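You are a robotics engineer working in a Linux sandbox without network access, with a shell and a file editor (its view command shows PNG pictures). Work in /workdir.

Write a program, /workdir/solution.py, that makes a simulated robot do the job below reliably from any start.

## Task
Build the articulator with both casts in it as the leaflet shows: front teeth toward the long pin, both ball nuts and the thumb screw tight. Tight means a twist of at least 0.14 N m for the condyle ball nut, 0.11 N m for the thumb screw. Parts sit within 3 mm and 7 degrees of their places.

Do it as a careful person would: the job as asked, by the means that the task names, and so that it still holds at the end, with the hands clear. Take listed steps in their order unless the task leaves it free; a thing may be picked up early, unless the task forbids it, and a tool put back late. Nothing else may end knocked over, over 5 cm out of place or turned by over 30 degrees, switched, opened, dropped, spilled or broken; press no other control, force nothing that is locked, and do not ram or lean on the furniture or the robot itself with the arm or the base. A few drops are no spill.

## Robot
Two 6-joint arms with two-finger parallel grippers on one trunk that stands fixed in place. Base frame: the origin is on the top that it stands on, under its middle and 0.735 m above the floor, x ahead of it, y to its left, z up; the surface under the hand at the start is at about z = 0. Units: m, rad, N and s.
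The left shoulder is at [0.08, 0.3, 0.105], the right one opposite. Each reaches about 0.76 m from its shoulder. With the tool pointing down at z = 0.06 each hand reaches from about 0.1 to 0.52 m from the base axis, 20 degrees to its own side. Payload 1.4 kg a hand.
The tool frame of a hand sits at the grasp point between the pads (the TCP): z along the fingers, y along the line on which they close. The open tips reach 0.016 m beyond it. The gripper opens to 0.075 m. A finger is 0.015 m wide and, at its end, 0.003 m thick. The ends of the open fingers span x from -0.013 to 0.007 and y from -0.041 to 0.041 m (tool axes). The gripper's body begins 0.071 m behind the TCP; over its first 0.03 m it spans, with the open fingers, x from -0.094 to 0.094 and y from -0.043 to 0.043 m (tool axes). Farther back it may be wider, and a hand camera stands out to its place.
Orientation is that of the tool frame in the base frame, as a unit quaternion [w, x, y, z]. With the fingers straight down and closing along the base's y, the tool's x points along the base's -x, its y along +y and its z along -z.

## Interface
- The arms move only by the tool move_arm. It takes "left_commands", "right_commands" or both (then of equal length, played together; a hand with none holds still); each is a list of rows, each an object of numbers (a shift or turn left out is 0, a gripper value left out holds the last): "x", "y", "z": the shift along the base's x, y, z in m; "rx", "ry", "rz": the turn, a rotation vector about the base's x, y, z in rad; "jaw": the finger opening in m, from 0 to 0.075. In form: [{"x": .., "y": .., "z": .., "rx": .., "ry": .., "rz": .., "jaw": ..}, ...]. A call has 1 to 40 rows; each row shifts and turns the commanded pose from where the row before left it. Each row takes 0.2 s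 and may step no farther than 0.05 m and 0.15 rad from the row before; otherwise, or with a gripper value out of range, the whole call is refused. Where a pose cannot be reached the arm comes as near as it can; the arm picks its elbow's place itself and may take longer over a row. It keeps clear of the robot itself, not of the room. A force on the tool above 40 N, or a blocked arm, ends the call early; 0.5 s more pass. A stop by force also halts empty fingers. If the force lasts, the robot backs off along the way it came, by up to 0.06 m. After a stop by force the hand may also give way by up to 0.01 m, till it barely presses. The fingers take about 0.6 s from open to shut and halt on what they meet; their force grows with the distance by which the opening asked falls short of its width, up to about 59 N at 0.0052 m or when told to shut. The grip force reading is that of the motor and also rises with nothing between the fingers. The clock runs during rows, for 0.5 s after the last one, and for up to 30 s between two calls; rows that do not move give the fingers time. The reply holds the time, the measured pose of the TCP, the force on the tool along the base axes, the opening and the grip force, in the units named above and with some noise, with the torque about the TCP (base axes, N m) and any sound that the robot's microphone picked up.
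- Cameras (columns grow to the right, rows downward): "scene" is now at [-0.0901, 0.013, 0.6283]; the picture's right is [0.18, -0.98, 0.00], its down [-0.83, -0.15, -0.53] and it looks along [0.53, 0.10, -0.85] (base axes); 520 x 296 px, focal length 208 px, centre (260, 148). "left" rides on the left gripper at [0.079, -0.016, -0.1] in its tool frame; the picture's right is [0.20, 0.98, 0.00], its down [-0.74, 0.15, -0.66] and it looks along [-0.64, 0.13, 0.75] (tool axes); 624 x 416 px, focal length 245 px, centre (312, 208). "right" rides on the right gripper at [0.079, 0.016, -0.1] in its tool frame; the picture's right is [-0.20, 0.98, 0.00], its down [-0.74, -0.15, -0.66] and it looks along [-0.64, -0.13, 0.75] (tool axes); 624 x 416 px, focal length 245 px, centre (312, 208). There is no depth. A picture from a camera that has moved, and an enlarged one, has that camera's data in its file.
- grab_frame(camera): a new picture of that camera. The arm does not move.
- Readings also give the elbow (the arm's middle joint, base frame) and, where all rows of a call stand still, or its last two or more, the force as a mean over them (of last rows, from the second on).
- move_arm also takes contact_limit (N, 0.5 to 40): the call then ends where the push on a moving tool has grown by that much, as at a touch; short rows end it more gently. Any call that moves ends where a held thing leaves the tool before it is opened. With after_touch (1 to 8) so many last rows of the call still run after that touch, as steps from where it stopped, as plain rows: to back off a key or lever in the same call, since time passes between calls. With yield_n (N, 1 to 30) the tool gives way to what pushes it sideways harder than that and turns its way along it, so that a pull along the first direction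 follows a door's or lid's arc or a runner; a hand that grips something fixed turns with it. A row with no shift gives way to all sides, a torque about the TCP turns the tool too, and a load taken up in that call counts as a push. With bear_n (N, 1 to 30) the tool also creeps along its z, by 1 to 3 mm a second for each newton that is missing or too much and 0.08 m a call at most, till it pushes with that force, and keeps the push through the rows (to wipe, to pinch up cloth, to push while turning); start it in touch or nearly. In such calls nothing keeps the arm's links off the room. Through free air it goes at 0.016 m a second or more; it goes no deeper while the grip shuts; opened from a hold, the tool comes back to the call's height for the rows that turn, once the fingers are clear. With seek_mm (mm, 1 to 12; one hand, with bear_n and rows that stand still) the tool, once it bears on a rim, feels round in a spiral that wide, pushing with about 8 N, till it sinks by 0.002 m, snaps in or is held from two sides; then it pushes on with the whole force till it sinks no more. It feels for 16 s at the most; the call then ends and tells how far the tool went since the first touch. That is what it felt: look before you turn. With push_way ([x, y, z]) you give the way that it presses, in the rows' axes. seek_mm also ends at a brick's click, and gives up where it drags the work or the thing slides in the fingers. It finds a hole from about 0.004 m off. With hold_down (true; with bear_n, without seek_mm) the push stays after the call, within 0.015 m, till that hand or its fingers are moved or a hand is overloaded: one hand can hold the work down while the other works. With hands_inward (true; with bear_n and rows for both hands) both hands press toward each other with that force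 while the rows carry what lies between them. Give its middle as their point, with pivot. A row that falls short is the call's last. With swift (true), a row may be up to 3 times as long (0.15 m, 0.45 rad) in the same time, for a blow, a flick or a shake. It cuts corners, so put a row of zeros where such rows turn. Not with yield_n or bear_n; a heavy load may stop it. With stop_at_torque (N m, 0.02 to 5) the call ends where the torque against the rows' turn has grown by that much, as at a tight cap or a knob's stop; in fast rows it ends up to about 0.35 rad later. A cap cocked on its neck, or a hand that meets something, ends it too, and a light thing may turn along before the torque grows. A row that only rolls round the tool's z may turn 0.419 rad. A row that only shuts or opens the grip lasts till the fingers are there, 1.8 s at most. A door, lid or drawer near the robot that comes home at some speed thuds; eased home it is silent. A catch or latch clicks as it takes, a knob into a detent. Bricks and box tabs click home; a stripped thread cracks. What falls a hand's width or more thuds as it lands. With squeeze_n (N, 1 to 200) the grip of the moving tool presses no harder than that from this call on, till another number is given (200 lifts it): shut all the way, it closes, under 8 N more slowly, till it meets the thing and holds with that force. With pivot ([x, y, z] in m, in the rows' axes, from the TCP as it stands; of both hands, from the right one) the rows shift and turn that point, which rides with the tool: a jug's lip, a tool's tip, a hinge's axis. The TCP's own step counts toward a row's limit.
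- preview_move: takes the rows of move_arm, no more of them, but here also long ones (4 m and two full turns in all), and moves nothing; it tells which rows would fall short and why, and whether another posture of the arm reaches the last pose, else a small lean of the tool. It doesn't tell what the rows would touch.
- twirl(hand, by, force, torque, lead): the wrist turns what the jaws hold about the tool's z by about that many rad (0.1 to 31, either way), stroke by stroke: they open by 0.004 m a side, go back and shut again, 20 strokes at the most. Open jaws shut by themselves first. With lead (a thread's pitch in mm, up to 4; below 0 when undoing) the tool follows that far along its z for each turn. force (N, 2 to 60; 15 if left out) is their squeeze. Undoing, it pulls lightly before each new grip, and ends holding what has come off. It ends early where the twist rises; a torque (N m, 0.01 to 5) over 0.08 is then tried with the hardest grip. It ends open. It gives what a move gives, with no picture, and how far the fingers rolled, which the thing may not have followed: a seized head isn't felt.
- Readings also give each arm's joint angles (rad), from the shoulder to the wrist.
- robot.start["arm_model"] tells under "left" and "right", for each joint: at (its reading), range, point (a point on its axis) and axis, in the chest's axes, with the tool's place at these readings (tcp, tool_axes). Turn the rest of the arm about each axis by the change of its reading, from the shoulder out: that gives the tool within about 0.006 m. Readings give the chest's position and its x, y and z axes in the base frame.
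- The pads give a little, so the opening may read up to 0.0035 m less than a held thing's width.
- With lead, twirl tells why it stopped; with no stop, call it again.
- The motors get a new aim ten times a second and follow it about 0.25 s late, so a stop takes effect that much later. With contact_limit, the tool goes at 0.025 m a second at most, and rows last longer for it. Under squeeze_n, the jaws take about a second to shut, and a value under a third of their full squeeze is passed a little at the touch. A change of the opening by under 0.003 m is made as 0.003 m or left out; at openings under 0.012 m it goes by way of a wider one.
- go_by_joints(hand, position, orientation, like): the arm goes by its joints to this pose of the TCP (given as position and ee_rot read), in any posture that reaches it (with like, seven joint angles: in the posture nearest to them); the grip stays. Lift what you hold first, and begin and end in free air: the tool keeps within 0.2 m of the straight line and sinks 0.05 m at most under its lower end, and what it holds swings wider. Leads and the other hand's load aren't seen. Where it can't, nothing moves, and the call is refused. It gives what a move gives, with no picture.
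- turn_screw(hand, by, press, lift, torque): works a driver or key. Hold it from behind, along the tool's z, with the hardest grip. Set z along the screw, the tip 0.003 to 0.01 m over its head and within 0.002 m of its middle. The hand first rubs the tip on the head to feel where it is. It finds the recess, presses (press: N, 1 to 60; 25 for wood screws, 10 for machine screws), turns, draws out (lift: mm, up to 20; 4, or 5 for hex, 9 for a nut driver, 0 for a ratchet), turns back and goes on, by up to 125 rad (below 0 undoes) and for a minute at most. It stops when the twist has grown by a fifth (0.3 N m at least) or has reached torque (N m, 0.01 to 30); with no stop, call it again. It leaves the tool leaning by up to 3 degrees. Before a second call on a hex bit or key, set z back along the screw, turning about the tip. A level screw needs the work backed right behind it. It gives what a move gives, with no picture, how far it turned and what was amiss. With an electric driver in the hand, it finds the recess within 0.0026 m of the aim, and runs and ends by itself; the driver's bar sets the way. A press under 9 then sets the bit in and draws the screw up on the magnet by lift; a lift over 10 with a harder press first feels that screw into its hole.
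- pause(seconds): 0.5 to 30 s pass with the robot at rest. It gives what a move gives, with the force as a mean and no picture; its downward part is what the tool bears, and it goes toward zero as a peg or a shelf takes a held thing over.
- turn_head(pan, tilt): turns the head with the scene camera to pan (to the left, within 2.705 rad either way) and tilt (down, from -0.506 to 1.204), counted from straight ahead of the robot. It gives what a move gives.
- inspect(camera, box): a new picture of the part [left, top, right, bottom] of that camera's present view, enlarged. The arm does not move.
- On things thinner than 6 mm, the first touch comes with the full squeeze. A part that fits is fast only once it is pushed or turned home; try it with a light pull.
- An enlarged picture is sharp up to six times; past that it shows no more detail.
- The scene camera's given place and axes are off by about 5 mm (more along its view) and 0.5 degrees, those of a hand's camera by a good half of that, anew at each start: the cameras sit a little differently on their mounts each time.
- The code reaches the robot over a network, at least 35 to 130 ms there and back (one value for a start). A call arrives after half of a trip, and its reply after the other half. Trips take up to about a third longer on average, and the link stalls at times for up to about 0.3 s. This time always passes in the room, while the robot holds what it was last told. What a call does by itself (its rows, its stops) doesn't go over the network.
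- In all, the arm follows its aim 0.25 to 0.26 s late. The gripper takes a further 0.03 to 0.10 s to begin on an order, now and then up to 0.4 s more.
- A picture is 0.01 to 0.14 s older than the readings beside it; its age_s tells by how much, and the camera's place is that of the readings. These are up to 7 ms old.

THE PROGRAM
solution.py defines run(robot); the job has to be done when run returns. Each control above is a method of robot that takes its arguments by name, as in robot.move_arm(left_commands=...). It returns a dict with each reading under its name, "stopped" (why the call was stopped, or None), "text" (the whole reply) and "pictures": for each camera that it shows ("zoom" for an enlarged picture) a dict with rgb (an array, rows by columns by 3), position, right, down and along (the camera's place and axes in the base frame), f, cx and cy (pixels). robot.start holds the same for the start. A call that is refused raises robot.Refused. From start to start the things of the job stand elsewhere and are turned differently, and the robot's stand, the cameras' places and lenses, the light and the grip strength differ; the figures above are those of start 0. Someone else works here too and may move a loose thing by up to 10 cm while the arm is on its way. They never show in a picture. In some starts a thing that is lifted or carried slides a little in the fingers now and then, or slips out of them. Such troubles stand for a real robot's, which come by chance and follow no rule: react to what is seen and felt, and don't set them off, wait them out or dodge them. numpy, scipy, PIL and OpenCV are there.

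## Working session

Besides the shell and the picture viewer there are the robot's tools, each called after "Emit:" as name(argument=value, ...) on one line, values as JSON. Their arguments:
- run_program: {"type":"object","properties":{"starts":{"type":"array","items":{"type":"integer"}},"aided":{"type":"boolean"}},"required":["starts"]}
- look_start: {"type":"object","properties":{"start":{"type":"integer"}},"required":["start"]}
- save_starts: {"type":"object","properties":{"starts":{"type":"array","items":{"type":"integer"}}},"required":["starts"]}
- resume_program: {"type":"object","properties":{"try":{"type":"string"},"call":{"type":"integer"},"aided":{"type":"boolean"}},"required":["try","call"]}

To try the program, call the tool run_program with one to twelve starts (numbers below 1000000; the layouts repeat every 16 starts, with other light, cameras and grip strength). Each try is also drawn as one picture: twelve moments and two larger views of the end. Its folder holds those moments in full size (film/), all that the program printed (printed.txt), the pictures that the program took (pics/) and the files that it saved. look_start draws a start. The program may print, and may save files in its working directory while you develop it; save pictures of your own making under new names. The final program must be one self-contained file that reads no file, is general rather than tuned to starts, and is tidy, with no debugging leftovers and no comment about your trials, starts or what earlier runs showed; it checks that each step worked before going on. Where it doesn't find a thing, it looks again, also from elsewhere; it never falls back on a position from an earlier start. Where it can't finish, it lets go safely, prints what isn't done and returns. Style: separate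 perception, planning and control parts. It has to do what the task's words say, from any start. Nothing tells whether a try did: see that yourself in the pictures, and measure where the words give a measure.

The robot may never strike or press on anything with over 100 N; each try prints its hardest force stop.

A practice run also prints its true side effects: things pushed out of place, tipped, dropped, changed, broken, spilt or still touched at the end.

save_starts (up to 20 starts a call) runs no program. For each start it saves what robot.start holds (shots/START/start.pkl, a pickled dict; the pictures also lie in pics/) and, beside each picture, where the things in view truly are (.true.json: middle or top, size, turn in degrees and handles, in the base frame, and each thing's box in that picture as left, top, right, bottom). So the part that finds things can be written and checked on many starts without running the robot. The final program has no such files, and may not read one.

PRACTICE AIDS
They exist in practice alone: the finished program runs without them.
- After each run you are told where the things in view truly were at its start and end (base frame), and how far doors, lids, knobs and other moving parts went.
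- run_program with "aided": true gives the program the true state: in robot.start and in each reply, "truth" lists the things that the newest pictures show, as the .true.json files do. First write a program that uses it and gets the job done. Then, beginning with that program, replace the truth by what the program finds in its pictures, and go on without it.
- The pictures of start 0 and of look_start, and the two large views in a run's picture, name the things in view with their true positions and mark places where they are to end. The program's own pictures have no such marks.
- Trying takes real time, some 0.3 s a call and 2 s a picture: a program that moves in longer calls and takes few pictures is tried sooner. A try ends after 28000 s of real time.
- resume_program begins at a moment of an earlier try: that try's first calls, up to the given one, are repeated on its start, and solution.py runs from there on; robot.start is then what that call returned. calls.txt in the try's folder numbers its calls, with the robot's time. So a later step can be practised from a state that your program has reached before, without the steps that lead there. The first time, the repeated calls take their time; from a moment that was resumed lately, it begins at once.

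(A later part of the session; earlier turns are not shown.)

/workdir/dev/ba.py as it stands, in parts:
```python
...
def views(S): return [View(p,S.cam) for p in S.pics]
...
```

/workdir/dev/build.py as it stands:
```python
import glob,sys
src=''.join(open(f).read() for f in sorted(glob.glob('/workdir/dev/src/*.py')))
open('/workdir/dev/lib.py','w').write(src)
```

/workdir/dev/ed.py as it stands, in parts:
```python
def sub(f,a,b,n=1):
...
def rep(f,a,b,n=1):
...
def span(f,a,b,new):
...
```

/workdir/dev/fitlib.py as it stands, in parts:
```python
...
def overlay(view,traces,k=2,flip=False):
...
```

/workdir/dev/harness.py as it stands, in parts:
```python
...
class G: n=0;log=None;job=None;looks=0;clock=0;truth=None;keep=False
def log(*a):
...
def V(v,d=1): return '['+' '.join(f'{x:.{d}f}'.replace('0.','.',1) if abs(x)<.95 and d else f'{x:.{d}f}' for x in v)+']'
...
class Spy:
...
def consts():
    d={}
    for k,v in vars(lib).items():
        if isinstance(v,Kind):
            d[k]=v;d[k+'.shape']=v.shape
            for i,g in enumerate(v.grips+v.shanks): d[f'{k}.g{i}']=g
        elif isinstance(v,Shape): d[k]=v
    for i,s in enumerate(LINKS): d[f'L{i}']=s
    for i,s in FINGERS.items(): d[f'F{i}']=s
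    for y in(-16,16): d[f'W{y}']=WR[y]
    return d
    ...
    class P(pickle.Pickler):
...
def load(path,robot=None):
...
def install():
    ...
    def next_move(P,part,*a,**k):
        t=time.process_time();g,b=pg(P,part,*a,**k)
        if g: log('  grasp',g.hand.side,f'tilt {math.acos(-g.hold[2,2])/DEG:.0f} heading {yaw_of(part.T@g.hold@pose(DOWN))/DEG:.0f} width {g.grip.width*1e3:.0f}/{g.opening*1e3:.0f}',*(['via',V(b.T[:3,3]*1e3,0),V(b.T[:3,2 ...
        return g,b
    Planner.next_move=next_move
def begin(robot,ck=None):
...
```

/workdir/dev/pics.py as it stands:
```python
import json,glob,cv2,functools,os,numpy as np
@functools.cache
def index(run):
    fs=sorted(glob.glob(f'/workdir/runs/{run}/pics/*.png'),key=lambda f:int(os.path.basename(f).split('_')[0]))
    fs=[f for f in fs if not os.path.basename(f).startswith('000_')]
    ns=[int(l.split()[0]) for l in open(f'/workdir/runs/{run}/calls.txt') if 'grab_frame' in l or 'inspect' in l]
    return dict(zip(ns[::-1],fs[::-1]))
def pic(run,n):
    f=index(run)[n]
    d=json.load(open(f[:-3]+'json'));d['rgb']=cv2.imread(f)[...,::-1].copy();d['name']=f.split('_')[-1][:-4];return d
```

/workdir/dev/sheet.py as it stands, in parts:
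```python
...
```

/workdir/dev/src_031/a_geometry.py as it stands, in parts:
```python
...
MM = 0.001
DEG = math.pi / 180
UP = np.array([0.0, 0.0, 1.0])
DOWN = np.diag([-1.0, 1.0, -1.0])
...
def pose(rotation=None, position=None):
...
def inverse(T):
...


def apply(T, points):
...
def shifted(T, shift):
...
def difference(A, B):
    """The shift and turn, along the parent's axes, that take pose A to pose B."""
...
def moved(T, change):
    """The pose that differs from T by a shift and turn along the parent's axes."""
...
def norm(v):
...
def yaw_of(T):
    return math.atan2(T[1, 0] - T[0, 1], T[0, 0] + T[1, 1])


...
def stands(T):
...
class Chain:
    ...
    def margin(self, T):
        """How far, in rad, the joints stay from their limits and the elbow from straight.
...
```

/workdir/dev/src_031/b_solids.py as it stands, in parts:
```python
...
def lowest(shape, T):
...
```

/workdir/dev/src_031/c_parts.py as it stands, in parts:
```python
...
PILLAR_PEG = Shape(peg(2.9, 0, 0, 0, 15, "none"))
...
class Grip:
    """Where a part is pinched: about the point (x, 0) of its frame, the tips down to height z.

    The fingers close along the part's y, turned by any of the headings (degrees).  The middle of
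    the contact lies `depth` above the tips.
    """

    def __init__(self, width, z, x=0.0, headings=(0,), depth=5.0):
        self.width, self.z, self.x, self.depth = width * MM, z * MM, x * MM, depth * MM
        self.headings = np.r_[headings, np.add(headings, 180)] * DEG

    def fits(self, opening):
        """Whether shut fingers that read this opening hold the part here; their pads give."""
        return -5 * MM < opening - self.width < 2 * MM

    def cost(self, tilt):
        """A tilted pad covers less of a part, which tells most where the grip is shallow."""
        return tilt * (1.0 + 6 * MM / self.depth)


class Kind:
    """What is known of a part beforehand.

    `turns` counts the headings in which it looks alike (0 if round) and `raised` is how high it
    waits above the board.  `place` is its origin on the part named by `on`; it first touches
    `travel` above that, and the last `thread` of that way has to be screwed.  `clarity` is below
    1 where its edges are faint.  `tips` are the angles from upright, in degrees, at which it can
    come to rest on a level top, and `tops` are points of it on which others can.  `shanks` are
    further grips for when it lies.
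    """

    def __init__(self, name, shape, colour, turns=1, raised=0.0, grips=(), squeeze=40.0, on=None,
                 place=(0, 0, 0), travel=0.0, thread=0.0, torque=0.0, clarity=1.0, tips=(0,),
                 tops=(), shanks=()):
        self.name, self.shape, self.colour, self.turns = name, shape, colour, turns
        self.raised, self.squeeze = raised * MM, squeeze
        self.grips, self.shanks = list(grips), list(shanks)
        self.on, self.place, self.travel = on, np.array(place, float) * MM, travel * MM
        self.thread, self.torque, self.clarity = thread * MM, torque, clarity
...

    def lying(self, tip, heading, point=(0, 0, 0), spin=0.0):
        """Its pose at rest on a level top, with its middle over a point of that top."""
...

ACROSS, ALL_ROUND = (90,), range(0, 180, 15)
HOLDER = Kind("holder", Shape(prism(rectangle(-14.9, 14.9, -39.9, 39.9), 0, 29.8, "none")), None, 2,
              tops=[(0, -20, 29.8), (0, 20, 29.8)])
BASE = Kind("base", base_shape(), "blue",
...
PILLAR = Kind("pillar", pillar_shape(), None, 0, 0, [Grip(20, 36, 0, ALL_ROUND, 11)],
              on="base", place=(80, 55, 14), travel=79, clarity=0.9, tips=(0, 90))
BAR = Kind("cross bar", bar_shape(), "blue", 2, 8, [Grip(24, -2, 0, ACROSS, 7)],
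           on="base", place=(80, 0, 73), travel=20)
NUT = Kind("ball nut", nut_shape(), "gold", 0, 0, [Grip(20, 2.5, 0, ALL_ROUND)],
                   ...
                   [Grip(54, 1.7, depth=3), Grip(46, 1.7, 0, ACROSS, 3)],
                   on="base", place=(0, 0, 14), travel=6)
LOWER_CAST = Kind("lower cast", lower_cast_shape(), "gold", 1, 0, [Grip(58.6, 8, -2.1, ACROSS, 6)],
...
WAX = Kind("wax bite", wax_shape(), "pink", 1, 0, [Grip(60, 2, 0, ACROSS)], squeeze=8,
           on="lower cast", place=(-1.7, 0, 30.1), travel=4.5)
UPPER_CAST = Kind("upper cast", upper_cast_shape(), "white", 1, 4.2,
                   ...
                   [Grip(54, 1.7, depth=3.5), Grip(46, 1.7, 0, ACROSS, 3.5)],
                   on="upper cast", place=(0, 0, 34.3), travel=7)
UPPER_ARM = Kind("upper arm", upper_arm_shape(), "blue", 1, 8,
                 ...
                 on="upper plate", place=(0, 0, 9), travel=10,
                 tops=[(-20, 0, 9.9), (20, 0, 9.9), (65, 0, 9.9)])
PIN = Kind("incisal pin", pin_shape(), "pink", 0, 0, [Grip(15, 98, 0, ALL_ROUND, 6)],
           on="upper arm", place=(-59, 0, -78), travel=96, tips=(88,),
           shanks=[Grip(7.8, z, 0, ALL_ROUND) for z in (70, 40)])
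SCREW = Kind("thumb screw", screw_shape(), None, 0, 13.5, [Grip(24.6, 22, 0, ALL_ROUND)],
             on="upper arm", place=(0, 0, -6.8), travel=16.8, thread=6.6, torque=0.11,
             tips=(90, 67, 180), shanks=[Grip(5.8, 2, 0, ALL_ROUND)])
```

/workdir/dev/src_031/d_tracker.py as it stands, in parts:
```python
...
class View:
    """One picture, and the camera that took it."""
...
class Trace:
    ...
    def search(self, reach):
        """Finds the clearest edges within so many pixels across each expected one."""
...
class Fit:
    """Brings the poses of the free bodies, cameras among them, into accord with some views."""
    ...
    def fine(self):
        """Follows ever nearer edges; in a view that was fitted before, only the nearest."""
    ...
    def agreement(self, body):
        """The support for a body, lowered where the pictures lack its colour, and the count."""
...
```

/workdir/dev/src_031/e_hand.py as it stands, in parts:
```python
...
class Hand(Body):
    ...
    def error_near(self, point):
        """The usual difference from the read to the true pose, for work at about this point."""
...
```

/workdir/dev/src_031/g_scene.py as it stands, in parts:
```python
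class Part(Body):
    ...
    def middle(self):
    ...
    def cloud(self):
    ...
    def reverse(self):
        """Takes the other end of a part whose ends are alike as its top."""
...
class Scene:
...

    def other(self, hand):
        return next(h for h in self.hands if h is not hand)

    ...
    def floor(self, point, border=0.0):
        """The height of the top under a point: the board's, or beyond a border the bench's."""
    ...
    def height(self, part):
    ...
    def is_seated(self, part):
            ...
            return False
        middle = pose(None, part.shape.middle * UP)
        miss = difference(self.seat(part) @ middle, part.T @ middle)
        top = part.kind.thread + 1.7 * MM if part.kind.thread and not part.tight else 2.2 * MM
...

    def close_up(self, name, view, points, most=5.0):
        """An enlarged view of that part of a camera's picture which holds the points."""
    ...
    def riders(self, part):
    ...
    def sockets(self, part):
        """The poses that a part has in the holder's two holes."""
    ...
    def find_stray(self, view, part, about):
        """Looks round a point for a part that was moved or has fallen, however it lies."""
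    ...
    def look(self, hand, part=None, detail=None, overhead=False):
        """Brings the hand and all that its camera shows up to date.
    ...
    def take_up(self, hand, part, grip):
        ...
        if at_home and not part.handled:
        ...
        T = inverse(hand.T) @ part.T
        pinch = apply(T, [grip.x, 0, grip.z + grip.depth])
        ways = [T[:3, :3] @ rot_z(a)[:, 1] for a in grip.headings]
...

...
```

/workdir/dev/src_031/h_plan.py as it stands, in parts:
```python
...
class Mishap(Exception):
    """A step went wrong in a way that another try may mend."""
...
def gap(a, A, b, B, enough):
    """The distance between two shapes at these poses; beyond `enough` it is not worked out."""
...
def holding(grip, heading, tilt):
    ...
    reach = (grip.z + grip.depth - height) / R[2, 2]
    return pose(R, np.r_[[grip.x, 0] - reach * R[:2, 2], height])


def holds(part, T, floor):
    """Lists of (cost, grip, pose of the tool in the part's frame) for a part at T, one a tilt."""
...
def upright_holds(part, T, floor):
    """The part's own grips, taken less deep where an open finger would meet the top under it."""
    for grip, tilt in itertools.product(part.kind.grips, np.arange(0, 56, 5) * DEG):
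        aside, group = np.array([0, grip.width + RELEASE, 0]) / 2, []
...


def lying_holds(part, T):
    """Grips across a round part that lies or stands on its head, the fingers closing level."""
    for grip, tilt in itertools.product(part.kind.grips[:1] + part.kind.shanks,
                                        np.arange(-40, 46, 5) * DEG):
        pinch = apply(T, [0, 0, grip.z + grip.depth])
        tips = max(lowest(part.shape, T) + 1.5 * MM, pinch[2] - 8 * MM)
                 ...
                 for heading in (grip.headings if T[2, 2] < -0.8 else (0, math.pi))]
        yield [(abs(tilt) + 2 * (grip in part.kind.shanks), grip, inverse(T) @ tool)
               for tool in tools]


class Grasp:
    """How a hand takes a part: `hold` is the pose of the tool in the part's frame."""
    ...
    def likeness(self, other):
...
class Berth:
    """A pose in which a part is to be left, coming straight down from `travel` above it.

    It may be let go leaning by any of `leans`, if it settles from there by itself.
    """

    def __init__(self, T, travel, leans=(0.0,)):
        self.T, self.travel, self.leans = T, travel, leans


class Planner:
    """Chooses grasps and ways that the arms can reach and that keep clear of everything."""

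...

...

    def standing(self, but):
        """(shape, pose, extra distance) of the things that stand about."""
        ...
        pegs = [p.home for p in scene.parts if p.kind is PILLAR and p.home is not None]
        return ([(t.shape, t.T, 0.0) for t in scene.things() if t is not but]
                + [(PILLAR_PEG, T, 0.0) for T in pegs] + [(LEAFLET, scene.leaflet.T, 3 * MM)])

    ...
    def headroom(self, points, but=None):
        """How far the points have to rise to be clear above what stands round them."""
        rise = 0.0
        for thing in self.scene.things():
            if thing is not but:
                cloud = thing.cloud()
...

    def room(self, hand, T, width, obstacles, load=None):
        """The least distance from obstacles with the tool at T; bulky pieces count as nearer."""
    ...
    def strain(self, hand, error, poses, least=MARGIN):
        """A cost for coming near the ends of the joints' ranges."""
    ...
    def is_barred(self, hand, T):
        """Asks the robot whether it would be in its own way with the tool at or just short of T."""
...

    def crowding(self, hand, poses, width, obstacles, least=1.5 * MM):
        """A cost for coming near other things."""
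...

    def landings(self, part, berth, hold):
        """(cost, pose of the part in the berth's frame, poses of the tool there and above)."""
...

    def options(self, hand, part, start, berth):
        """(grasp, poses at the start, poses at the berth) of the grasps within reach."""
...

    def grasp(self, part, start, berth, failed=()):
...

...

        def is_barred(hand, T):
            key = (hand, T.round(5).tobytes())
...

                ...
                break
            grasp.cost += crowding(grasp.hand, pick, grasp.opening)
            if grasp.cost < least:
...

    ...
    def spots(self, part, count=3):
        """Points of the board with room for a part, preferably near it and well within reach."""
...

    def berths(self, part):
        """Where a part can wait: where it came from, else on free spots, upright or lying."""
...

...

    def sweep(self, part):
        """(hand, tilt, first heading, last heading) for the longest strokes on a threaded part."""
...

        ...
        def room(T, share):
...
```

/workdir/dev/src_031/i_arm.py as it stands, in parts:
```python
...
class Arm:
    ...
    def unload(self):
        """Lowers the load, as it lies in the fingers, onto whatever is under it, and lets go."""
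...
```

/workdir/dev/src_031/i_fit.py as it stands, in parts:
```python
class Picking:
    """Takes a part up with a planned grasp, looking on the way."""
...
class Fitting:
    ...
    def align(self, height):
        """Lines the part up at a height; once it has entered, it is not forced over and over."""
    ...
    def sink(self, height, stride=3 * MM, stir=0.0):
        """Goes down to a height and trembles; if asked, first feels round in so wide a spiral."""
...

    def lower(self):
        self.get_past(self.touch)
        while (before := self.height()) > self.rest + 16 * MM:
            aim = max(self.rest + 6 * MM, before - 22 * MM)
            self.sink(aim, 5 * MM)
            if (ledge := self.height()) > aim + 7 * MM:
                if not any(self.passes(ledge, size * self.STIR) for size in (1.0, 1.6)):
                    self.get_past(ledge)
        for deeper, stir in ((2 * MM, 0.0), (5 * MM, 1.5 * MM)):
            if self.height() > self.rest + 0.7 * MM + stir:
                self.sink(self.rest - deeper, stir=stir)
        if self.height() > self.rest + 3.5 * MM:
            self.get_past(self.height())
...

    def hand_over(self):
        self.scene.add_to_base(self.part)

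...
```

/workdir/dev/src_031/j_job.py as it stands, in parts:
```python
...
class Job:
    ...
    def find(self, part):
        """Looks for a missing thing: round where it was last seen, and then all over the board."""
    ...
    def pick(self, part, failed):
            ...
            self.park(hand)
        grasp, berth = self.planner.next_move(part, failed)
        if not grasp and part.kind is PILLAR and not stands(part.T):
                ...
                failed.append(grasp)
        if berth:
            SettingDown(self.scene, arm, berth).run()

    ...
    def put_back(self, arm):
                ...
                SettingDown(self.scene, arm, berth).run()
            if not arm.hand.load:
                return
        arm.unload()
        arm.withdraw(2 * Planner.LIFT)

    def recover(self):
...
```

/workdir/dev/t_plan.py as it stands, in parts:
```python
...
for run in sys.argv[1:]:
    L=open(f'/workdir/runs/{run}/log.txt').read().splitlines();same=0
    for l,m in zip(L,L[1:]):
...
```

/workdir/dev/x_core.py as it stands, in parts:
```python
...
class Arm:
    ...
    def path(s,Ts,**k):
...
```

```bash
cd /workdir/dev; ls ../runs/031_start87; for r in 87 79 95; do a=$(grep "checkpoint place incisal pin" ../runs/031_start$r/log.txt | tail -1 | cut -d' ' -f1); b=$(grep "after place incisal pin" ../runs/031_start$r/log.txt | tail -1| cut -d' ' -f1); grep "after place upper arm" ../runs/031_start$r/log.txt; awk -v a=$a -v b=$b '$1>a+8 && $1<=b' ../runs/031_start$r/log.txt | cut -d' ' -f1,3- | sed 's/  */ /g; s/ T .*//' | cut -c1-125; echo; done
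```

```text
calls.txt
ck
film
film.png
log.txt
ov
pics
printed.txt
solution.py
1167 1622s == after place upper arm [-.2 .4 .6 -.0 .1 .0]
1196 look r 3 0.93 [-1.0 .7 -.4] load 0.96/285 mv 0.2,0.1 seat [-1.3 1.0 101.4 .1 .1 .0] 
1197 m r=10 [.1 .8 -1.6 -.1 .1 -.1] F [1 2 1]
1198 m r=10 [-.8 -.7 2.4 .1 -.0 .1] F [0 -0 -1]
1199 m r=10 [.1 -.9 -.9 .2 -.0 -.2] F [-1 -0 -1]
1202 look r 3 0.93 [-.7 .0 -.5] load 0.97/283 mv 0.1,0.1 seat [-.7 .2 98.1 .3 .1 .0] 
1203 m r=12 [.7 .8 -.6 -.1 .0 -.0] F [-2 -2 -2]
1206 look r 3 0.94 [.2 -.0 -.1] load 0.98/265 mv 0.1,0.1 seat [.7 1.0 90.5 -.0 .1 .0] 
1207 m r=14 [.8 .2 -1.3 -.3 .2 .2] F [1 1 1]
1210 look r 3 0.94 [.1 -.1 -.5] load 0.97/176 mv 0.4,0.1 seat [.6 -.1 67.2 -.2 .1 .0] 
1211 m r=14 [-.1 .0 -2.0 -.3 -.0 .1] F [0 -0 -1]
1214 look r 3 0.94 [.6 -.1 -.6] load 0.98/145 mv 0.2,0.2 seat [.3 -.4 43.0 -.1 .1 .0] 
1215 m r=14 [1.4 -.0 -1.2 -.1 -.0 -.2] F [1 3 1]
1218 look r 3 0.94 [-1.1 .0 -.3] load 0.99/185 mv 0.1,0.1 seat [-.1 .5 19.8 .1 .0 .0] 
1219 m r=13 [-.1 -.1 -1.3 -.1 .0 .0] F [-1 -1 -2]
1222 look r 3 0.95 [-.3 .1 -.2] load 0.97/212 mv 0.2,0.4 seat [-.8 -.2 4.7 -.3 .2 .0] 
1223 m r=12 [.1 .5 2.6 .4 -.1 .2] F [1 1 2]
1226 look r 3 0.95 [.0 -.2 .1] load 0.98/212 mv 0.2,0.4 seat [-.4 1.5 .7 .4 .3 .0] 
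1227 m r=1 [-.4 .4 .9 .1 -.1 .2] F [1 2 2]
1228 m r=2 [.4 -.2 -.1 .2 -.2 .1] F [-0 0 0]
1229 m r=5 [.4 1.3 .7 .3 -.3 .2] F [-2 -3 -3]
1232 look r 3 0.94 [.2 -.2 -.2] 
1232 confirm incisal pin 0.93/347
1232 == after place incisal pin [-.4 1.6 .8 1.4 .0 .0]
1232 == checkpoint pick thumb screw

994 1460s == after place upper arm [-.3 -.2 .3 .0 .0 .1]
1036 look l 3 0.95 [1.0 1.2 -.2] load 0.98/334 mv 0.2,0.2 seat [.1 1.2 98.0 .1 .3 .0] base [.4 1.4 -.4]
1037 m l=10 [-.1 .0 -.3 .1 .2 -.1] F [-1 0 -1]
1040 look l 3 0.95 [-.0 .2 .0] load 0.99/333 mv 0.2,0.1 seat [-.5 -.1 98.5 .2 .1 .0] base [.4 1.6 -.4]
1041 m l=12 [.5 .1 1.2 -.0 -.1 -.1] F [0 -0 0]
1044 look l 3 0.95 [.4 .1 -.3] load 0.99/330 mv 0.0,0.1 seat [.8 -.1 91.9 .1 -.1 .0] base [.4 1.7 -.4]
1045 m l=14 [.4 -.6 -.8 .1 .1 -.0] F [-0 1 -1]
1048 look l 3 0.95 [1.0 .0 .1] load 0.99/233 mv 1.3,0.6 seat [-.3 .6 68.7 .4 .7 .0] base [.5 1.6 -.4]
1049 m l=14 [.4 .0 -.6 -.0 -.2 .1] F [-0 1 -1]
1052 look l 3 0.94 [-.0 .0 -.0] load 0.99/189 mv 0.3,0.1 seat [.6 .3 45.9 .2 -.3 .0] base [.7 1.5 -.4]
1053 m l=14 [.3 .2 -.4 .1 .1 -.1] F [1 0 -0]
1056 look l 3 0.94 [-.8 -.7 .2] load 0.99/226 mv 0.3,0.1 seat [.3 .9 23.3 .3 .1 .0] 
1057 m l=13 [.1 .3 -.2 -.0 -.1 .1] F [0 1 -1]
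1060 look l 3 0.94 [-.3 -.0 -.2] load 0.99/247 mv 0.4,0.1 seat [.4 .6 5.7 .1 .0 .0] 
1061 m l=12 [.6 -.4 2.4 -.3 -.3 .1] F [-0 1 -0]
1064 look l 3 0.93 [-.3 -.3 -.2] load 1.00/252 mv 0.5,0.1 seat [1.1 -.4 .8 -.2 -.2 .0] 
1065 m l=1 [-.2 -.2 .7 -.1 -.2 -.0] F [1 0 0]
1066 m l=2 [-.1 -.1 .8 -.1 -.1 .1] F [0 1 -1]
1067 m l=4 [2.3 -1.6 3.0 -.5 -.6 .0] F [0 1 -1]
1070 look l 3 0.95 [.8 -.9 -.2] 
1070 confirm incisal pin 0.98/300
1070 == after place incisal pin [1.4 -.2 .9 -.2 -1.2 .0]
1070 == checkpoint pick thumb screw

1012 1450s == after place upper arm [-.0 -.1 .3 .1 -.2 .1]
1051 look l 3 0.93 [-.4 .1 -.2] load 0.98/324 mv 0.4,0.2 seat [-1.9 -.3 98.7 -.2 .1 .0] 
1052 m l=10 [-.2 -.0 -.6 -.1 .1 -.1] F [0 -0 -1]
1055 look l 3 0.94 [.1 -.2 .2] load 0.99/321 mv 0.4,0.3 seat [-.5 -.5 98.9 -.1 -.0 .0] 
1056 m l=12 [.6 -.1 .3 -.1 .0 .2] F [0 1 -2]
1059 look l 3 0.93 [.3 .2 .0] load 0.98/315 mv 0.4,0.3 seat [.3 .8 91.5 .1 .2 .0] 
1060 m l=14 [-.7 .3 1.8 -.1 -.1 .2] F [0 -0 0]
1063 look l 3 0.93 [.6 -.1 -.1] load 0.98/244 mv 0.1,0.1 seat [-.0 .3 71.5 -.1 .0 .0] 
1064 m l=14 [-.5 .5 1.0 -.1 .0 .2] F [-1 1 -2]
1067 look l 3 0.94 [.5 .1 .0] load 0.97/182 mv 0.1,0.2 seat [-.1 .5 50.3 .0 -.1 .0] 
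1068 m l=14 [-.3 .5 1.4 -.2 -.2 .6] F [1 0 -0]
1071 look l 3 0.94 [-.2 -.7 -.0] load 0.98/196 mv 0.3,0.1 seat [-.2 .8 29.5 .1 -.0 .0] base [-1.1 -1.0 -.5]
1072 m l=14 [-.4 .1 .7 -.1 .1 .3] F [-0 0 -0]
1075 look l 3 0.93 [-.7 -.6 .3] load 0.99/244 mv 0.7,0.3 seat [.2 .2 8.7 -.1 -.0 .0] base [-1.4 -1.9 -.6]
1076 m l=13 [.5 .1 2.2 -.3 -.2 .2] F [-0 -1 0]
1079 look l 3 0.93 [-.8 -.6 .1] load 1.00/247 mv 0.1,0.2 seat [.7 -.6 .7 -.2 -.5 .0] base [-1.3 -1.6 -.6]
1080 m l=1 [.2 .0 .6 -.1 -.0 .0] F [-1 1 -1]
1081 m l=2 [.2 -.8 2.6 -.3 -.3 .1] F [-0 0 -1]
1082 m l=4 [.8 -1.5 1.6 -.5 -.3 -.1] F [1 0 -1]
1085 look l 3 0.95 [.7 -.6 -.5] base [-.8 -1.7 -.5]
1085 confirm incisal pin 0.98/287
1085 == after place incisal pin [.4 -.5 .6 -.2 -.6 .0]
1085 == checkpoint pick thumb screw
```

```bash
cd /workdir/dev; cat > /tmp/e1.py <<'E'
import sys;sys.path.insert(0,'/workdir/dev')
from ed import *
# ---- grips
rep('c_parts','''    """Where a part is pinched: about the point (x, 0) of its frame, the tips down to height z.''','''    """Where a part is pinched: about the point (x, y) of its frame, the tips down to height z.''')
rep('c_parts','''headings=(0,), depth=5.0):
        self.width, self.z, self.x, self.depth = width * MM, z * MM, x * MM, depth * MM
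''','''headings=(0,), depth=5.0, y=0.0):
        self.width, self.z, self.depth = width * MM, z * MM, depth * MM
        self.pinch = np.array([x, y, z + depth]) * MM
''')
rep('c_parts','''`shanks` are
    further grips for when it lies.''','''`spares` are
    further grips, to get it out of where it has fallen.''')
rep('c_parts','tops=(), shanks=()):','tops=(), spares=()):')
rep('c_parts','self.grips, self.shanks = list(grips), list(shanks)','self.grips, self.spares = list(grips), list(spares)')
rep('c_parts','shanks=[Grip(7.8, z, 0, ALL_ROUND) for z in (70, 40)]','spares=[Grip(7.8, z, 0, ALL_ROUND) for z in (70, 40, 15)]')
rep('c_parts','shanks=[Grip(5.8','spares=[Grip(5.8')
rep('c_parts','''           on="base", place=(80, 0, 73), travel=20)''','''           on="base", place=(80, 0, 73), travel=20,
           spares=[Grip(24, 1, 0, ACROSS, 4, y) for y in (-55, -28, 28, 55)])''')
rep('c_parts','''travel=79, clarity=0.9, tips=(0, 90))''','''travel=79, clarity=0.9, tips=(0, 90),
              spares=[Grip(20, 24, 0, ALL_ROUND)])''')
rep('c_parts','''                   on="base", place=(0, 0, 14), travel=6)''','''                   on="base", place=(0, 0, 14), travel=6, spares=[ASKEW])''')
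rep('c_parts','''place=(0, 0, 34.3), travel=7)''','''place=(0, 0, 34.3), travel=7, spares=[ASKEW])''')
rep('c_parts','''ACROSS, ALL_ROUND = (90,), range(0, 180, 15)
''','''ACROSS, ALL_ROUND = (90,), range(0, 180, 15)
ASKEW = Grip(52.5, 1.7, 0, (45, 135), 3)
''')
rep('c_parts','''           on="lower cast", place=(-1.7, 0, 30.1), travel=4.5)''','''           on="lower cast", place=(-1.7, 0, 30.1), travel=4.5,
           spares=[Grip(59.5, 2, 0, ACROSS, y=y) for y in (-9, 9)])''')
rep('c_parts','''                 tops=[(-20, 0, 9.9), (20, 0, 9.9), (65, 0, 9.9)])''','''                 tops=[(-20, 0, 9.9), (20, 0, 9.9), (65, 0, 9.9)],
                 spares=[Grip(28, 1, -38), *(Grip(26, 1, 80, ACROSS, y=y) for y in (-33, 33))])''')
rep('g_scene','apply(T, [grip.x, 0, grip.z + grip.depth])','apply(T, grip.pinch)')
rep('h_plan','np.r_[[grip.x, 0] - reach','np.r_[grip.pinch[:2] - reach')
rep('h_plan','apply(T, [0, 0, grip.z + grip.depth])','apply(T, grip.pinch)')
rep('h_plan','part.kind.grips[:1] + part.kind.shanks,','part.kind.grips[:1] + part.kind.spares,')
rep('h_plan','''        yield [(abs(tilt) + 2 * (grip in part.kind.shanks), grip, inverse(T) @ tool)
               for tool in tools]''','''        yield [(abs(tilt), grip, inverse(T) @ tool) for tool in tools]''')
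rep('h_plan','''    for grip, tilt in itertools.product(part.kind.grips, np.arange(0, 56, 5) * DEG):''','''    grips = part.kind.grips + (part.kind.spares if part.kind.turns and part.handled else [])
    for grip, tilt in itertools.product(grips, np.arange(0, 56, 5) * DEG):''')

# ---- the articulator stays an obstacle while it is lost from sight
rep('g_scene','''    def other(self, hand):''','''    def solid_things(self):
        """The things to keep clear of: the articulator counts even while it is lost from sight."""
        known = self.things()
        return known + [p for p in [self.base] + self.riders(self.base) if p not in known]

    def other(self, hand):''')
rep('h_plan','''    def standing(self, but):''','''    def standing(self, *but):''')
rep('h_plan','''for t in scene.things() if t is not but]''','''for t in scene.solid_things() if t not in but]''')
rep('h_plan','''        for thing in self.scene.things():
            if thing is not but:''','''        for thing in self.scene.solid_things():
            if thing is not but:''')

# ---- picks
rep('h_plan','''class Planner:
''','''class Leeway:
    """The least that the open fingers keep from a part (both sides together) and from others."""

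    def __init__(self, play, room):
        self.play, self.room = play * MM, room * MM


EASY, TIGHT = Leeway(7, 1.5), Leeway(4, -1)


class Planner:
''')
span('h_plan','    def options(self, hand, part','        def is_barred(hand, T):','''    def picks(self, hand, part, start):
        """(cost, grip, hold, poses of the tool there and above) of the holds within reach."""
        error = hand.error_near(start[:3, 3])
        lift = max(self.LIFT, self.headroom(apply(start, part.shape.cloud), part))
        for group in holds(part, start, self.scene.floor):
            picks = []
            for cost, grip, hold in group:
                poses = [start @ hold, shifted(start @ hold, lift * UP)]
                cost += 2 * (grip in part.kind.spares) + self.strain(hand, error, poses)
                if cost < math.inf:
                    picks.append((cost, grip, hold, poses))
            yield from sorted(picks, key=lambda p: p[0])[:9]

    def options(self, hand, part, start, berth, leeway):
        """(grasp, poses at the start, poses at the berth) of the grasps within reach."""
        error = hand.error_near(berth.T[:3, 3])
        for pick_cost, grip, hold, pick in self.picks(hand, part, start):
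            for cost, _, place in self.landings(part, berth, hold):
                cost += pick_cost + self.strain(hand, error, place)
                if cost < math.inf:
                    yield Grasp(hand, grip, hold, 14 * MM, cost), pick, place
                    yield Grasp(hand, grip, hold, leeway.play, cost + 2), pick, place

    def grasp(self, part, start, berth, failed=(), leeway=EASY):
        """The best grasp, if any, that takes a part from a pose to a berth; failed ones cost."""
        options = [option for hand in self.scene.hands
                   for option in self.options(hand, part, start, berth, leeway)]
        for grasp, _, _ in options:
            grasp.cost += sum(grasp.likeness(f) for f in failed)
        things, crowdings, barred = self.standing(part), {}, {}

        def crowding(hand, poses, width, least=EASY.room):
            key = (hand, poses[0].round(5).tobytes(), width)
            if key not in crowdings:
                crowdings[key] = self.crowding(hand, poses, width, things, least)
            return crowdings[key]

''')
rep('h_plan','crowding(grasp.hand, pick, grasp.opening)','crowding(grasp.hand, pick, grasp.opening, leeway.room)')
rep('h_plan','obstacles, least=1.5 * MM):','obstacles, least=EASY.room):')
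span('h_plan','    def berths(self, part):','    def sweep(self','''    def own_berth(self, part):
        """The place that a part came from, if that is free, in a list."""
        scene, kind, homes = self.scene, part.kind, []
        if part.home is not None and 0 not in kind.tips:
            homes = sorted(scene.sockets(part), key=lambda T: norm((T - part.home)[:3, 3]))[:1]
        elif part.home is not None:
            homes = [part.home]
        least = PILLAR_PEG.high[2] if kind is PILLAR else Berth.OPEN
        return [Berth(T, max(self.headroom(apply(T, part.shape.cloud), part) - 10 * MM, least))
                for T in homes if all(gap(part.shape, T, t.shape, t.T, MM) > 0
                                      for t in scene.things() if t not in (part, scene.holder))]

    def free_berths(self, part):
        """Poses on free spots of the board in which a part can wait, upright or lying."""
        kind, square = part.kind, yaw_of(self.scene.board.T)
        squat = part.shape.high[2] < 35 * MM and not kind.turns
        leans = np.array([0, 12, -12, 24, -24] if squat else [0]) * DEG
        tips = [tip for tip in kind.tips if tip == 0 or abs(tip - math.pi / 2) < 5 * DEG]
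        for tip, spot in itertools.product(tips, self.spots(part)):
            count = 8 if tip else 5 if kind.turns else 1
            point = spot + (0 if tip else part.shape.low[2]) * UP
            for turn in np.array([0, 45, -45, 90, -90, 135, -135, 180])[:count] * DEG:
                yield Berth(kind.lying(tip, square + turn, point), Berth.OPEN, leans)

    def berths(self, part):
        return self.own_berth(part) + list(self.free_berths(part))

    def advance(self, part, failed, leeway):
        """A grasp that takes a part to its seat; else one to a berth on the way, and that berth.

        A part that has toppled or offers only a spare grip goes by a berth, where that can be done.
        """
        seat = Berth(self.scene.seat(part), part.kind.travel)
        direct = self.grasp(part, part.T, seat, failed, leeway)
        if direct and stands(part.T) and direct.grip in part.kind.grips:
            return direct, None
        onward, berths = [], self.berths(part)
        for moves_left in (1, 2, 3):
            nearer, moves = {}, []
            for berth in (b for b in berths if stands(b.T) or moves_left > 1):
                costs = [g.cost for b in onward[:3] + [seat] if (g := self.grasp(part, berth.T, b))]
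                if costs:
                    nearer[berth] = min(costs)
                    if grasp := self.grasp(part, part.T, berth, failed, leeway):
                        moves.append((grasp, berth))
            if moves:
                return min(moves, key=lambda m: m[0].cost + 1.5 * nearer[m[1]])
            if direct:
                break
            onward, berths = sorted(nearer, key=nearer.get), [b for b in berths if b not in nearer]
        return direct, None

    def in_the_way(self, part, leeway):
        """The fewest loose parts that have to go for a hand to get at this one, if that will do."""
        loose = [p for p in self.scene.parts if p.pose_known and p.parent is None and p is not part]
        fixed, fewest = self.standing(part, *loose), None
        for hand in self.scene.hands:
            for _, grip, _, poses in sorted(self.picks(hand, part, part.T), key=lambda p: p[0]):
                def blocked(things, width=grip.width + leeway.play):
                    return self.crowding(hand, poses, width, things, leeway.room) == math.inf

                if fewest != [] and not blocked(fixed):
                    these = [p for p in loose if blocked([(p.shape, p.T, 0.0)])]
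                    fewest = min(fewest or these, these, key=len)
        return fewest

    def next_move(self, part, failed):
        """What to take next to get a part to its seat, how, and to which berth if not the seat.

        Loose parts in the way are moved aside; only if that won't do, the fingers squeeze in.
        """
        for leeway in (EASY, TIGHT):
            others = self.in_the_way(part, leeway)
            for other in others or ():
                moves = [(other, grasp, berth) for berth in self.free_berths(other)
                         if stands(berth.T) and norm(berth.T[:3, 3] - part.middle) > 0.11
                         and (grasp := self.grasp(other, other.T, berth, (), leeway))]
                if moves:
                    return min(moves, key=lambda m: m[1].cost)
            if others == [] and (move := self.advance(part, failed, leeway))[0]:
                return part, *move
        return None

''')
rep('h_plan','''    def __init__(self, T, travel, leans=(0.0,)):''','''    OPEN = 4 * MM

    def __init__(self, T, travel, leans=(0.0,)):''')
rep('h_plan','''    It may be let go leaning by any of `leans`, if it settles from there by itself.
''','''    It may be let go leaning by any of `leans`, if it settles from there by itself.  OPEN is the
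    travel where there is nothing to catch on.
''')
span('j_job','        grasp, berth = self.planner.next_move(part, failed)','        if berth:','''        move = self.planner.next_move(part, failed)
        if not move and part.kind is PILLAR and not stands(part.T):
            part.reverse()
            move = self.planner.next_move(part, failed)
        if not move:
            raise Mishap(f"no hand can bring the {part.name} to its place")
        taken, grasp, berth = move
        arm = self.arms[grasp.hand]
        try:
            Picking(self.scene, arm, taken, grasp).run()
        finally:
            if taken is part and part.pose_known:
                failed.append(grasp)
''')
# ---- setting down
span('i_fit','        for deeper, stir in ((2 * MM','        if self.height() > self.rest + 3.5','''        self.bottom_out()
''')
rep('i_fit','''    def lower(self):
''','''    def bottom_out(self):
        for deeper, stir in ((2 * MM, 0.0), (5 * MM, 1.5 * MM)):
            if self.height() > self.rest + 0.7 * MM + stir:
                self.sink(self.rest - deeper, stir=stir)

    def lower(self):
''')
rep('i_fit','''    def hand_over(self):
        self.part.parent,''','''    def lower(self):
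        if self.touch > Berth.OPEN:
            super().lower()
        else:
            self.align(self.touch + self.HOVER)
            self.bottom_out()

    def hand_over(self):
        self.part.parent,''')
rep('j_job','''            if not arm.hand.load:
                return
        arm.unload()''','''            if not arm.hand.load:
                return
            if not self.scene.base.pose_known:
                self.find(self.scene.base)
        arm.unload()''')
rep('g_scene','''        middle = pose(None, part.shape.middle * UP)
        miss =''','''        middle = pose(None, max(part.shape.middle[2], part.kind.grips[0].z) * UP)
        miss =''')
sub('harness.py','v.grips+v.shanks','v.grips+v.spares')
sub('harness.py','''g,b=pg(P,part,*a,**k)
        if g: log('  grasp',''','''m=pg(P,part,*a,**k)
        if m: part,g,b=m;log('  grasp',part.name,''')
sub('harness.py','''        return g,b
    Planner''','''        return m
    Planner''')
E
python3 /tmp/e1.py && python3 build.py && cat > t_why2.py <<'E'
from harness import *
class R:
    n=0
    def preview_move(s,**k): R.n+=1;return {'text':''}
for a in sys.argv[1:]:
    run,n=a.split(':');run=run if '_' in run else '031_start'+run
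    J,_,(p,f)=load(f'/workdir/runs/{run}/ck/{int(n):04d}.pkl',R());P=J.planner;S=J.scene;R.n=0;t=time.time()
    print('==',run,p.name,V(p.middle*1e3,0),V(p.T[:3,2],2),[(w and [o.name for o in w]) for w in (P.in_the_way(p,l) for l in (EASY,TIGHT))])
    m=P.next_move(p,f)
    if m:
        q,g,b=m;print('  ',q.name,g.hand.side,f'tilt {math.acos(-(q.T@g.hold)[2,2])/DEG:.0f} heading {yaw_of(q.T@g.hold@pose(DOWN))/DEG:.0f} width {g.grip.width*1e3:.0f}/{g.opening*1e3:.0f}',V(g.grip.pinch*1e3,0),'cost %.1f'%g.cost,b and V(b.T[:3,3]*1e3,0)+V(b.T[:3,2])+' yaw %.0f'%(yaw_of(b.T)/DEG),end='')
    print('  ',R.n,'previews %.0fs'%(time.time()-t))
E
export OMP_NUM_THREADS=1 OPENBLAS_NUM_THREADS=1; python3 t_why2.py 97:792 93:853 91:170 94:1469 88:992 92:861 92:436 89:108
```

```text
== 031_start97 wax bite [401 159 22] [-.18 .14 0.97] [[], []]
   wax bite left tilt 33 heading -61 width 60/74 [0 9 7] cost 5.7 [391 302 8][.0 .0 1.0] yaw 85   128 previews 6s
== 031_start93 wax bite [272 189 14] [-.00 .00 1.00] [['upper cast'], []]
   upper cast left tilt 0 heading -84 width 60/74 [-3 0 18] cost 0.3 [392 294 8][.0 .0 1.0] yaw 96   72 previews 1s
== 031_start91 cross bar [361 192 26] [-.03 .18 0.98] [[], []]
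   cross bar left tilt 20 heading -70 width 24/38 [0 -55 5] cost 2.8 [324 20 8][.0 .0 1.0] yaw 52   188 previews 7s
== 031_start94 incisal pin [224 182 13] [.55 -.84 .03] [None, []]
   232 previews 79s
== 031_start88 upper cast [320 222 24] [-.46 -.05 .89] [None, None]
   0 previews 0s
== 031_start92 ball nut [386 248 16] [.28 -.91 -.32] [['lower cast'], ['lower cast']]
   lower cast left tilt 1 heading 96 width 59/73 [-2 0 14] cost 0.6 [344 355 8][.0 .0 1.0] yaw -85   92 previews 1s
== 031_start92 ball nut [382 255 22] [.81 .17 -.56] [['lower cast'], ['lower cast']]
   lower cast left tilt 1 heading 96 width 59/73 [-2 0 14] cost 0.7 [335 461 8][.0 .0 1.0] yaw -40   84 previews 1s
== 031_start89 pillar [517 44 -2] [-.52 -.79 .33] [None, None]
   0 previews 0s
```

```bash
cd /workdir/dev; export OMP_NUM_THREADS=1 OPENBLAS_NUM_THREADS=1; cat > /tmp/w3.py <<'E'
import sys;sys.path.insert(0,'/workdir/dev')
from harness import *
class R:
    def preview_move(s,**k): return {'text':''}
J,_,(p,f)=load('/workdir/runs/031_start94/ck/1469.pkl',R());P=J.planner;S=J.scene
names=[t.name for t in S.things() if t is not p];obs=P.standing(p);names+=['peg']*(len(obs)-len(names))
for h in S.hands:
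    err=h.error_near(p.position)
    for group in holds(p,p.T,S.floor):
        for cost,grip,hold in group:
            if grip.z>.05: continue
            T=p.T@hold
            ms=[h.chain.margin(moved(shifted(T,z*UP),-err)) for z in (0,.025,.06,.131)]
            if ms[0]>0.0:
                rs=[P.room(h,T,grip.width+7*MM,[o]) for o in obs];i=int(np.argmin(rs))
                print(h.side,'z %.0f'%(grip.z*1e3),V(T[:3,2],2),'heading %.0f'%(yaw_of(T@pose(DOWN))/DEG),V(ms,2),'room %.1f'%(rs[i]*1e3),names[i])
E
python3 /tmp/w3.py | awk 'NR%2'; grep -n "def tool_axes" -A8 src/*.py | cut -d- -f3-
```

```text
left z 40 [-.35 .54 -.77] heading -57 [.12 .04 -.08 -.33] room -11.6 base
left z 40 [-.31 .48 -.82] heading -57 [.19 .10 -.02 -.28] room -11.6 upper arm
left z 40 [-.23 .35 -.91] heading -57 [.32 .22 .09 -.18] room -18.3 upper arm
left z 40 [-.14 .22 -0.97] heading -57 [.43 .34 .20 -.08] room -20.7 upper arm
left z 40 [-.05 .07 -1.00] heading -57 [.33 .35 .32 .03] room -24.7 upper arm
left z 40 [.05 -.07 -1.00] heading -57 [.19 .24 .32 .14] room -33.7 upper arm
left z 40 [.14 -.22 -0.97] heading -57 [.02 .09 .22 .23] room -27.3 upper arm
left z 40 [.39 -.59 -.71] heading -57 [.09 -.08 -.18 .17] room 0.6 base
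left z 15 [-.31 .48 -.82] heading -57 [.24 .15 .02 -.25] room -17.9 upper arm
left z 15 [-.23 .35 -.91] heading -57 [.35 .25 .11 -.16] room -22.1 upper arm
left z 15 [-.14 .22 -0.97] heading -57 [.29 .30 .21 -.07] room -18.9 upper arm
left z 15 [-.05 .07 -1.00] heading -57 [.17 .21 .28 .02] room -22.5 upper arm
left z 15 [.05 -.07 -1.00] heading -57 [.03 .10 .21 .11] room -20.3 upper arm
left z 15 [.39 -.59 -.71] heading -57 [.00 -.06 -.15 .18] room 0.6 base
right z 40 [-.19 .29 -.94] heading 123 [.35 .23 -.06 -.31] room -11.6 upper arm
right z 40 [-.27 .42 -.87] heading 123 [.63 .55 .40 -.31] room -22.3 upper arm
right z 40 [-.35 .54 -.77] heading 123 [.85 .78 .67 .31] room -27.2 upper arm
right z 15 [-.19 .29 -.94] heading 123 [.15 -.04 -.31 -.31] room -6.5 upper arm
right z 15 [-.27 .42 -.87] heading 123 [.52 .43 .25 -.31] room -8.9 upper arm
right z 15 [-.35 .54 -.77] heading 123 [.77 .70 .58 .17] room -13.2 upper arm
src/a_geometry.py:155:def tool_axes(heading, tilt):
    """Fingers down and closing level, then tilted to point toward the heading."""
    return rot_z(heading) @ rot_y(-tilt) @ DOWN


class Chain:
    """The kinematics of one arm, with the elbow up."""

    LOWEST = np.array([-2.5, -1.53, 0.035, -1.536, -1.53, -2.059])
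```

```bash
cd /workdir/dev; python3 - <<'E'
from ed import *
rep('h_plan','''                moves = [(other, grasp, berth) for berth in self.free_berths(other)
                         if stands(berth.T) and norm(berth.T[:3, 3] - part.middle) > 0.11
                         and (grasp := self.grasp(other, other.T, berth, (), leeway))]
                if moves:
                    return min(moves, key=lambda m: m[1].cost)
''','''                for berth in self.free_berths(other):
                    angle = norm(difference(self.scene.board.T, berth.T)[3:])
                    if angle < 10 * DEG and norm(berth.T[:3, 3] - part.middle) > 0.1:
                        if grasp := self.grasp(other, other.T, berth, (), leeway):
                            return other, grasp, berth
''')
E
python3 build.py; cat t_prop.py; export OMP_NUM_THREADS=1 OPENBLAS_NUM_THREADS=1; python3 t_why2.py 93:853 92:861 92:436
```

```text
from harness import *
from pics import pic,index
os.chdir('/tmp');install();G.log=sys.stdout
run,rec,idx=sys.argv[1],int(sys.argv[2]),int(sys.argv[3]);ims=[]
for wide in map(int,sys.argv[4:]):
    W=pic(run,wide)
    class R:
        def preview_move(s,**k): return {'text':''}
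        def grab_frame(s,camera): return {'pictures':{camera:W}}
        def inspect(s,camera,box):
            b=np.array(box,float);mid=(b[:2]+b[2:])/2
            for k in range(wide+1,wide+4):
                if k not in index(run): continue
                Z=pic(run,k);z=Z['f']/W['f'];c=np.array([W['cx']+(312-Z['cx'])/z,W['cy']+(208-Z['cy'])/z])
                if norm(c-mid)<22 and z>1.2: return {'pictures':{'zoom':Z}}
            z=624/(b[2]-b[0]);print('    (blown up)',end='')
            return {'pictures':{'zoom':dict(f=W['f']*z,cx=(W['cx']-b[0])*z,cy=(W['cy']-b[1])*z,rgb=cv2.resize(W['rgb'][box[1]:box[3],box[0]:box[2]],None,fx=z,fy=z,interpolation=cv2.INTER_CUBIC))}}
    J,_,_=load(f'/workdir/runs/{run}/ck/{rec:04d}.pkl',R());G.job=J;S=J.scene;G.n=wide;p=S.parts[idx];h=S.hands[W['name']=='right']
    h.width=.075
    for f in h.fingers: f.local=pose(None,[0,f.name*h.width/2,0])
    fit=S.look(h);t=time.time();S.find_stray(fit.views[0],p,p.middle*[1,1,0]);print('   %.0fs'%(time.time()-t),len(p.kind.propped()))
    if p.pose_known:
        v=S.close_up(h.side,View(W,h.camera),p.cloud(),3.5);f=Fit([v],[p],S.things(),[p]).fine();ims.append(overlay(v,f.traces,1,True))
        J.planner.next_move(p,[])
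if ims: sheet(ims,'/tmp/o.jpg',2)
== 031_start93 wax bite [272 189 14] [-.00 .00 1.00] [['upper cast'], []]
   upper cast left tilt 20 heading -84 width 60/74 [-3 0 18] cost 1.8 [394 292 8][.0 .0 1.0] yaw 6   8 previews 1s
== 031_start92 ball nut [386 248 16] [.28 -.91 -.32] [['lower cast'], ['lower cast']]
   lower cast left tilt 1 heading 96 width 59/73 [-2 0 14] cost 1.1 [346 358 8][.0 .0 1.0] yaw 5   4 previews 0s
== 031_start92 ball nut [382 255 22] [.81 .17 -.56] [['lower cast'], ['lower cast']]
   lower cast left tilt 1 heading 96 width 59/73 [-2 0 14] cost 1.1 [346 358 8][.0 .0 1.0] yaw 5   4 previews 0s
```

```bash
cd /workdir/dev; export OMP_NUM_THREADS=1 OPENBLAS_NUM_THREADS=1; cat > t_stray.py <<'E'
"""all first looks after a slip, offline"""
from harness import *
from pics import pic,index
import glob,re
os.chdir('/tmp');install();G.log=open('/tmp/ts.log','w')
def case(run,rec,wide,name):
    W=pic(run,wide)
    class R:
        def preview_move(s,**k): return {'text':''}
        def grab_frame(s,camera): return {'pictures':{camera:W}}
        def inspect(s,camera,box):
            b=np.array(box,float);mid=(b[:2]+b[2:])/2
            for k in range(wide+1,wide+9):
                if k not in index(run): break
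                Z=pic(run,k);z=Z['f']/W['f']
                if z<1.2: break
                c=np.array([W['cx']+(312-Z['cx'])/z,W['cy']+(208-Z['cy'])/z])
                if norm(c-mid)<22: return {'pictures':{'zoom':Z}}
            z=624/(b[2]-b[0]);log('(blown up)')
            return {'pictures':{'zoom':dict(f=W['f']*z,cx=(W['cx']-b[0])*z,cy=(W['cy']-b[1])*z,rgb=cv2.resize(W['rgb'][box[1]:box[3],box[0]:box[2]],None,fx=z,fy=z,interpolation=cv2.INTER_CUBIC))}}}
    J,_,_=load(f'/workdir/runs/{run}/ck/{rec:04d}.pkl',R());G.job=J;S=J.scene;G.n=wide;h=S.hands[W['name']=='right']
    for x in S.hands: x.camera.housing=x.links
    p=next(p for p in S.parts if p.name==name and not p.pose_known)
    h.width=.075
    for f in h.fingers: f.local=pose(None,[0,f.name*h.width/2,0])
    at=p.middle
    fit=S.look(h);t=time.time();S.find_stray(fit.views[0],p,p.middle*[1,1,0])
    out=f'{run} {wide} {name} from {V(at*1e3,0)} {time.time()-t:.0f}s '
    if p.pose_known:
        v=S.close_up(h.side,View(W,h.camera),p.cloud(),3.5);f=Fit([v],[p],S.things(),[]);
        try: f.fine()
        except Exception: f=Fit([v],[p],S.things(),[p]).fine()
        cv2.imwrite(f'/tmp/st_{run}_{wide}.jpg',overlay(v,f.traces,1,True)[...,::-1])
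        out+=f'{V(p.middle*1e3,0)} {V(p.T[:3,2])} low {(lowest(p.shape,p.T)-S.floor(p.middle))*1e3:.1f} ag {f.agreement(p)[0]:.2f} '
        out+=str([(w and [o.name for o in w]) for w in (J.planner.in_the_way(p,l) for l in (EASY,TIGHT))])
    print(out,flush=True)
for run in sys.argv[1:]:
    L=open(f'/workdir/runs/{run}/log.txt').read().splitlines()
    for i,l in enumerate(L):
        if m:=re.search('again: the (.*) slipped',l):
            rec=int(l.split()[0]);wide=next(int(x.split()[0]) for x in L[i:] if ' look ' in x)
            try: case(run,rec,wide,m[1])
            except Exception as e: print(run,rec,'error',repr(e)[:100])
E
(python3 t_stray.py 031_start{87,88,89,90} 023_start{63,64,65,66,67,68} 2>&1 | cut -c1-170 > /tmp/a1 & python3 t_stray.py 031_start{91,92,93,94,97} 023_start{69,70,71,72,73,74} 2>&1 | cut -c1-170 > /tmp/a2; wait); cat /tmp/a1 /tmp/a2
```

```text
  File "/workdir/dev/t_stray.py", line 20
    return {'pictures':{'zoom':dict(f=W['f']*z,cx=(W['cx']-b[0])*z,cy=(W['cy']-b[1])*z,rgb=cv2.resize(W['rgb'][box[1]:box[3],box[0]:box[2]],None,fx=z,fy=z,interpolation=c
                                                                                                                                                                          
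SyntaxError: unmatched '}'
  File "/workdir/dev/t_stray.py", line 20
    return {'pictures':{'zoom':dict(f=W['f']*z,cx=(W['cx']-b[0])*z,cy=(W['cy']-b[1])*z,rgb=cv2.resize(W['rgb'][box[1]:box[3],box[0]:box[2]],None,fx=z,fy=z,interpolation=c
                                                                                                                                                                          
SyntaxError: unmatched '}'
```

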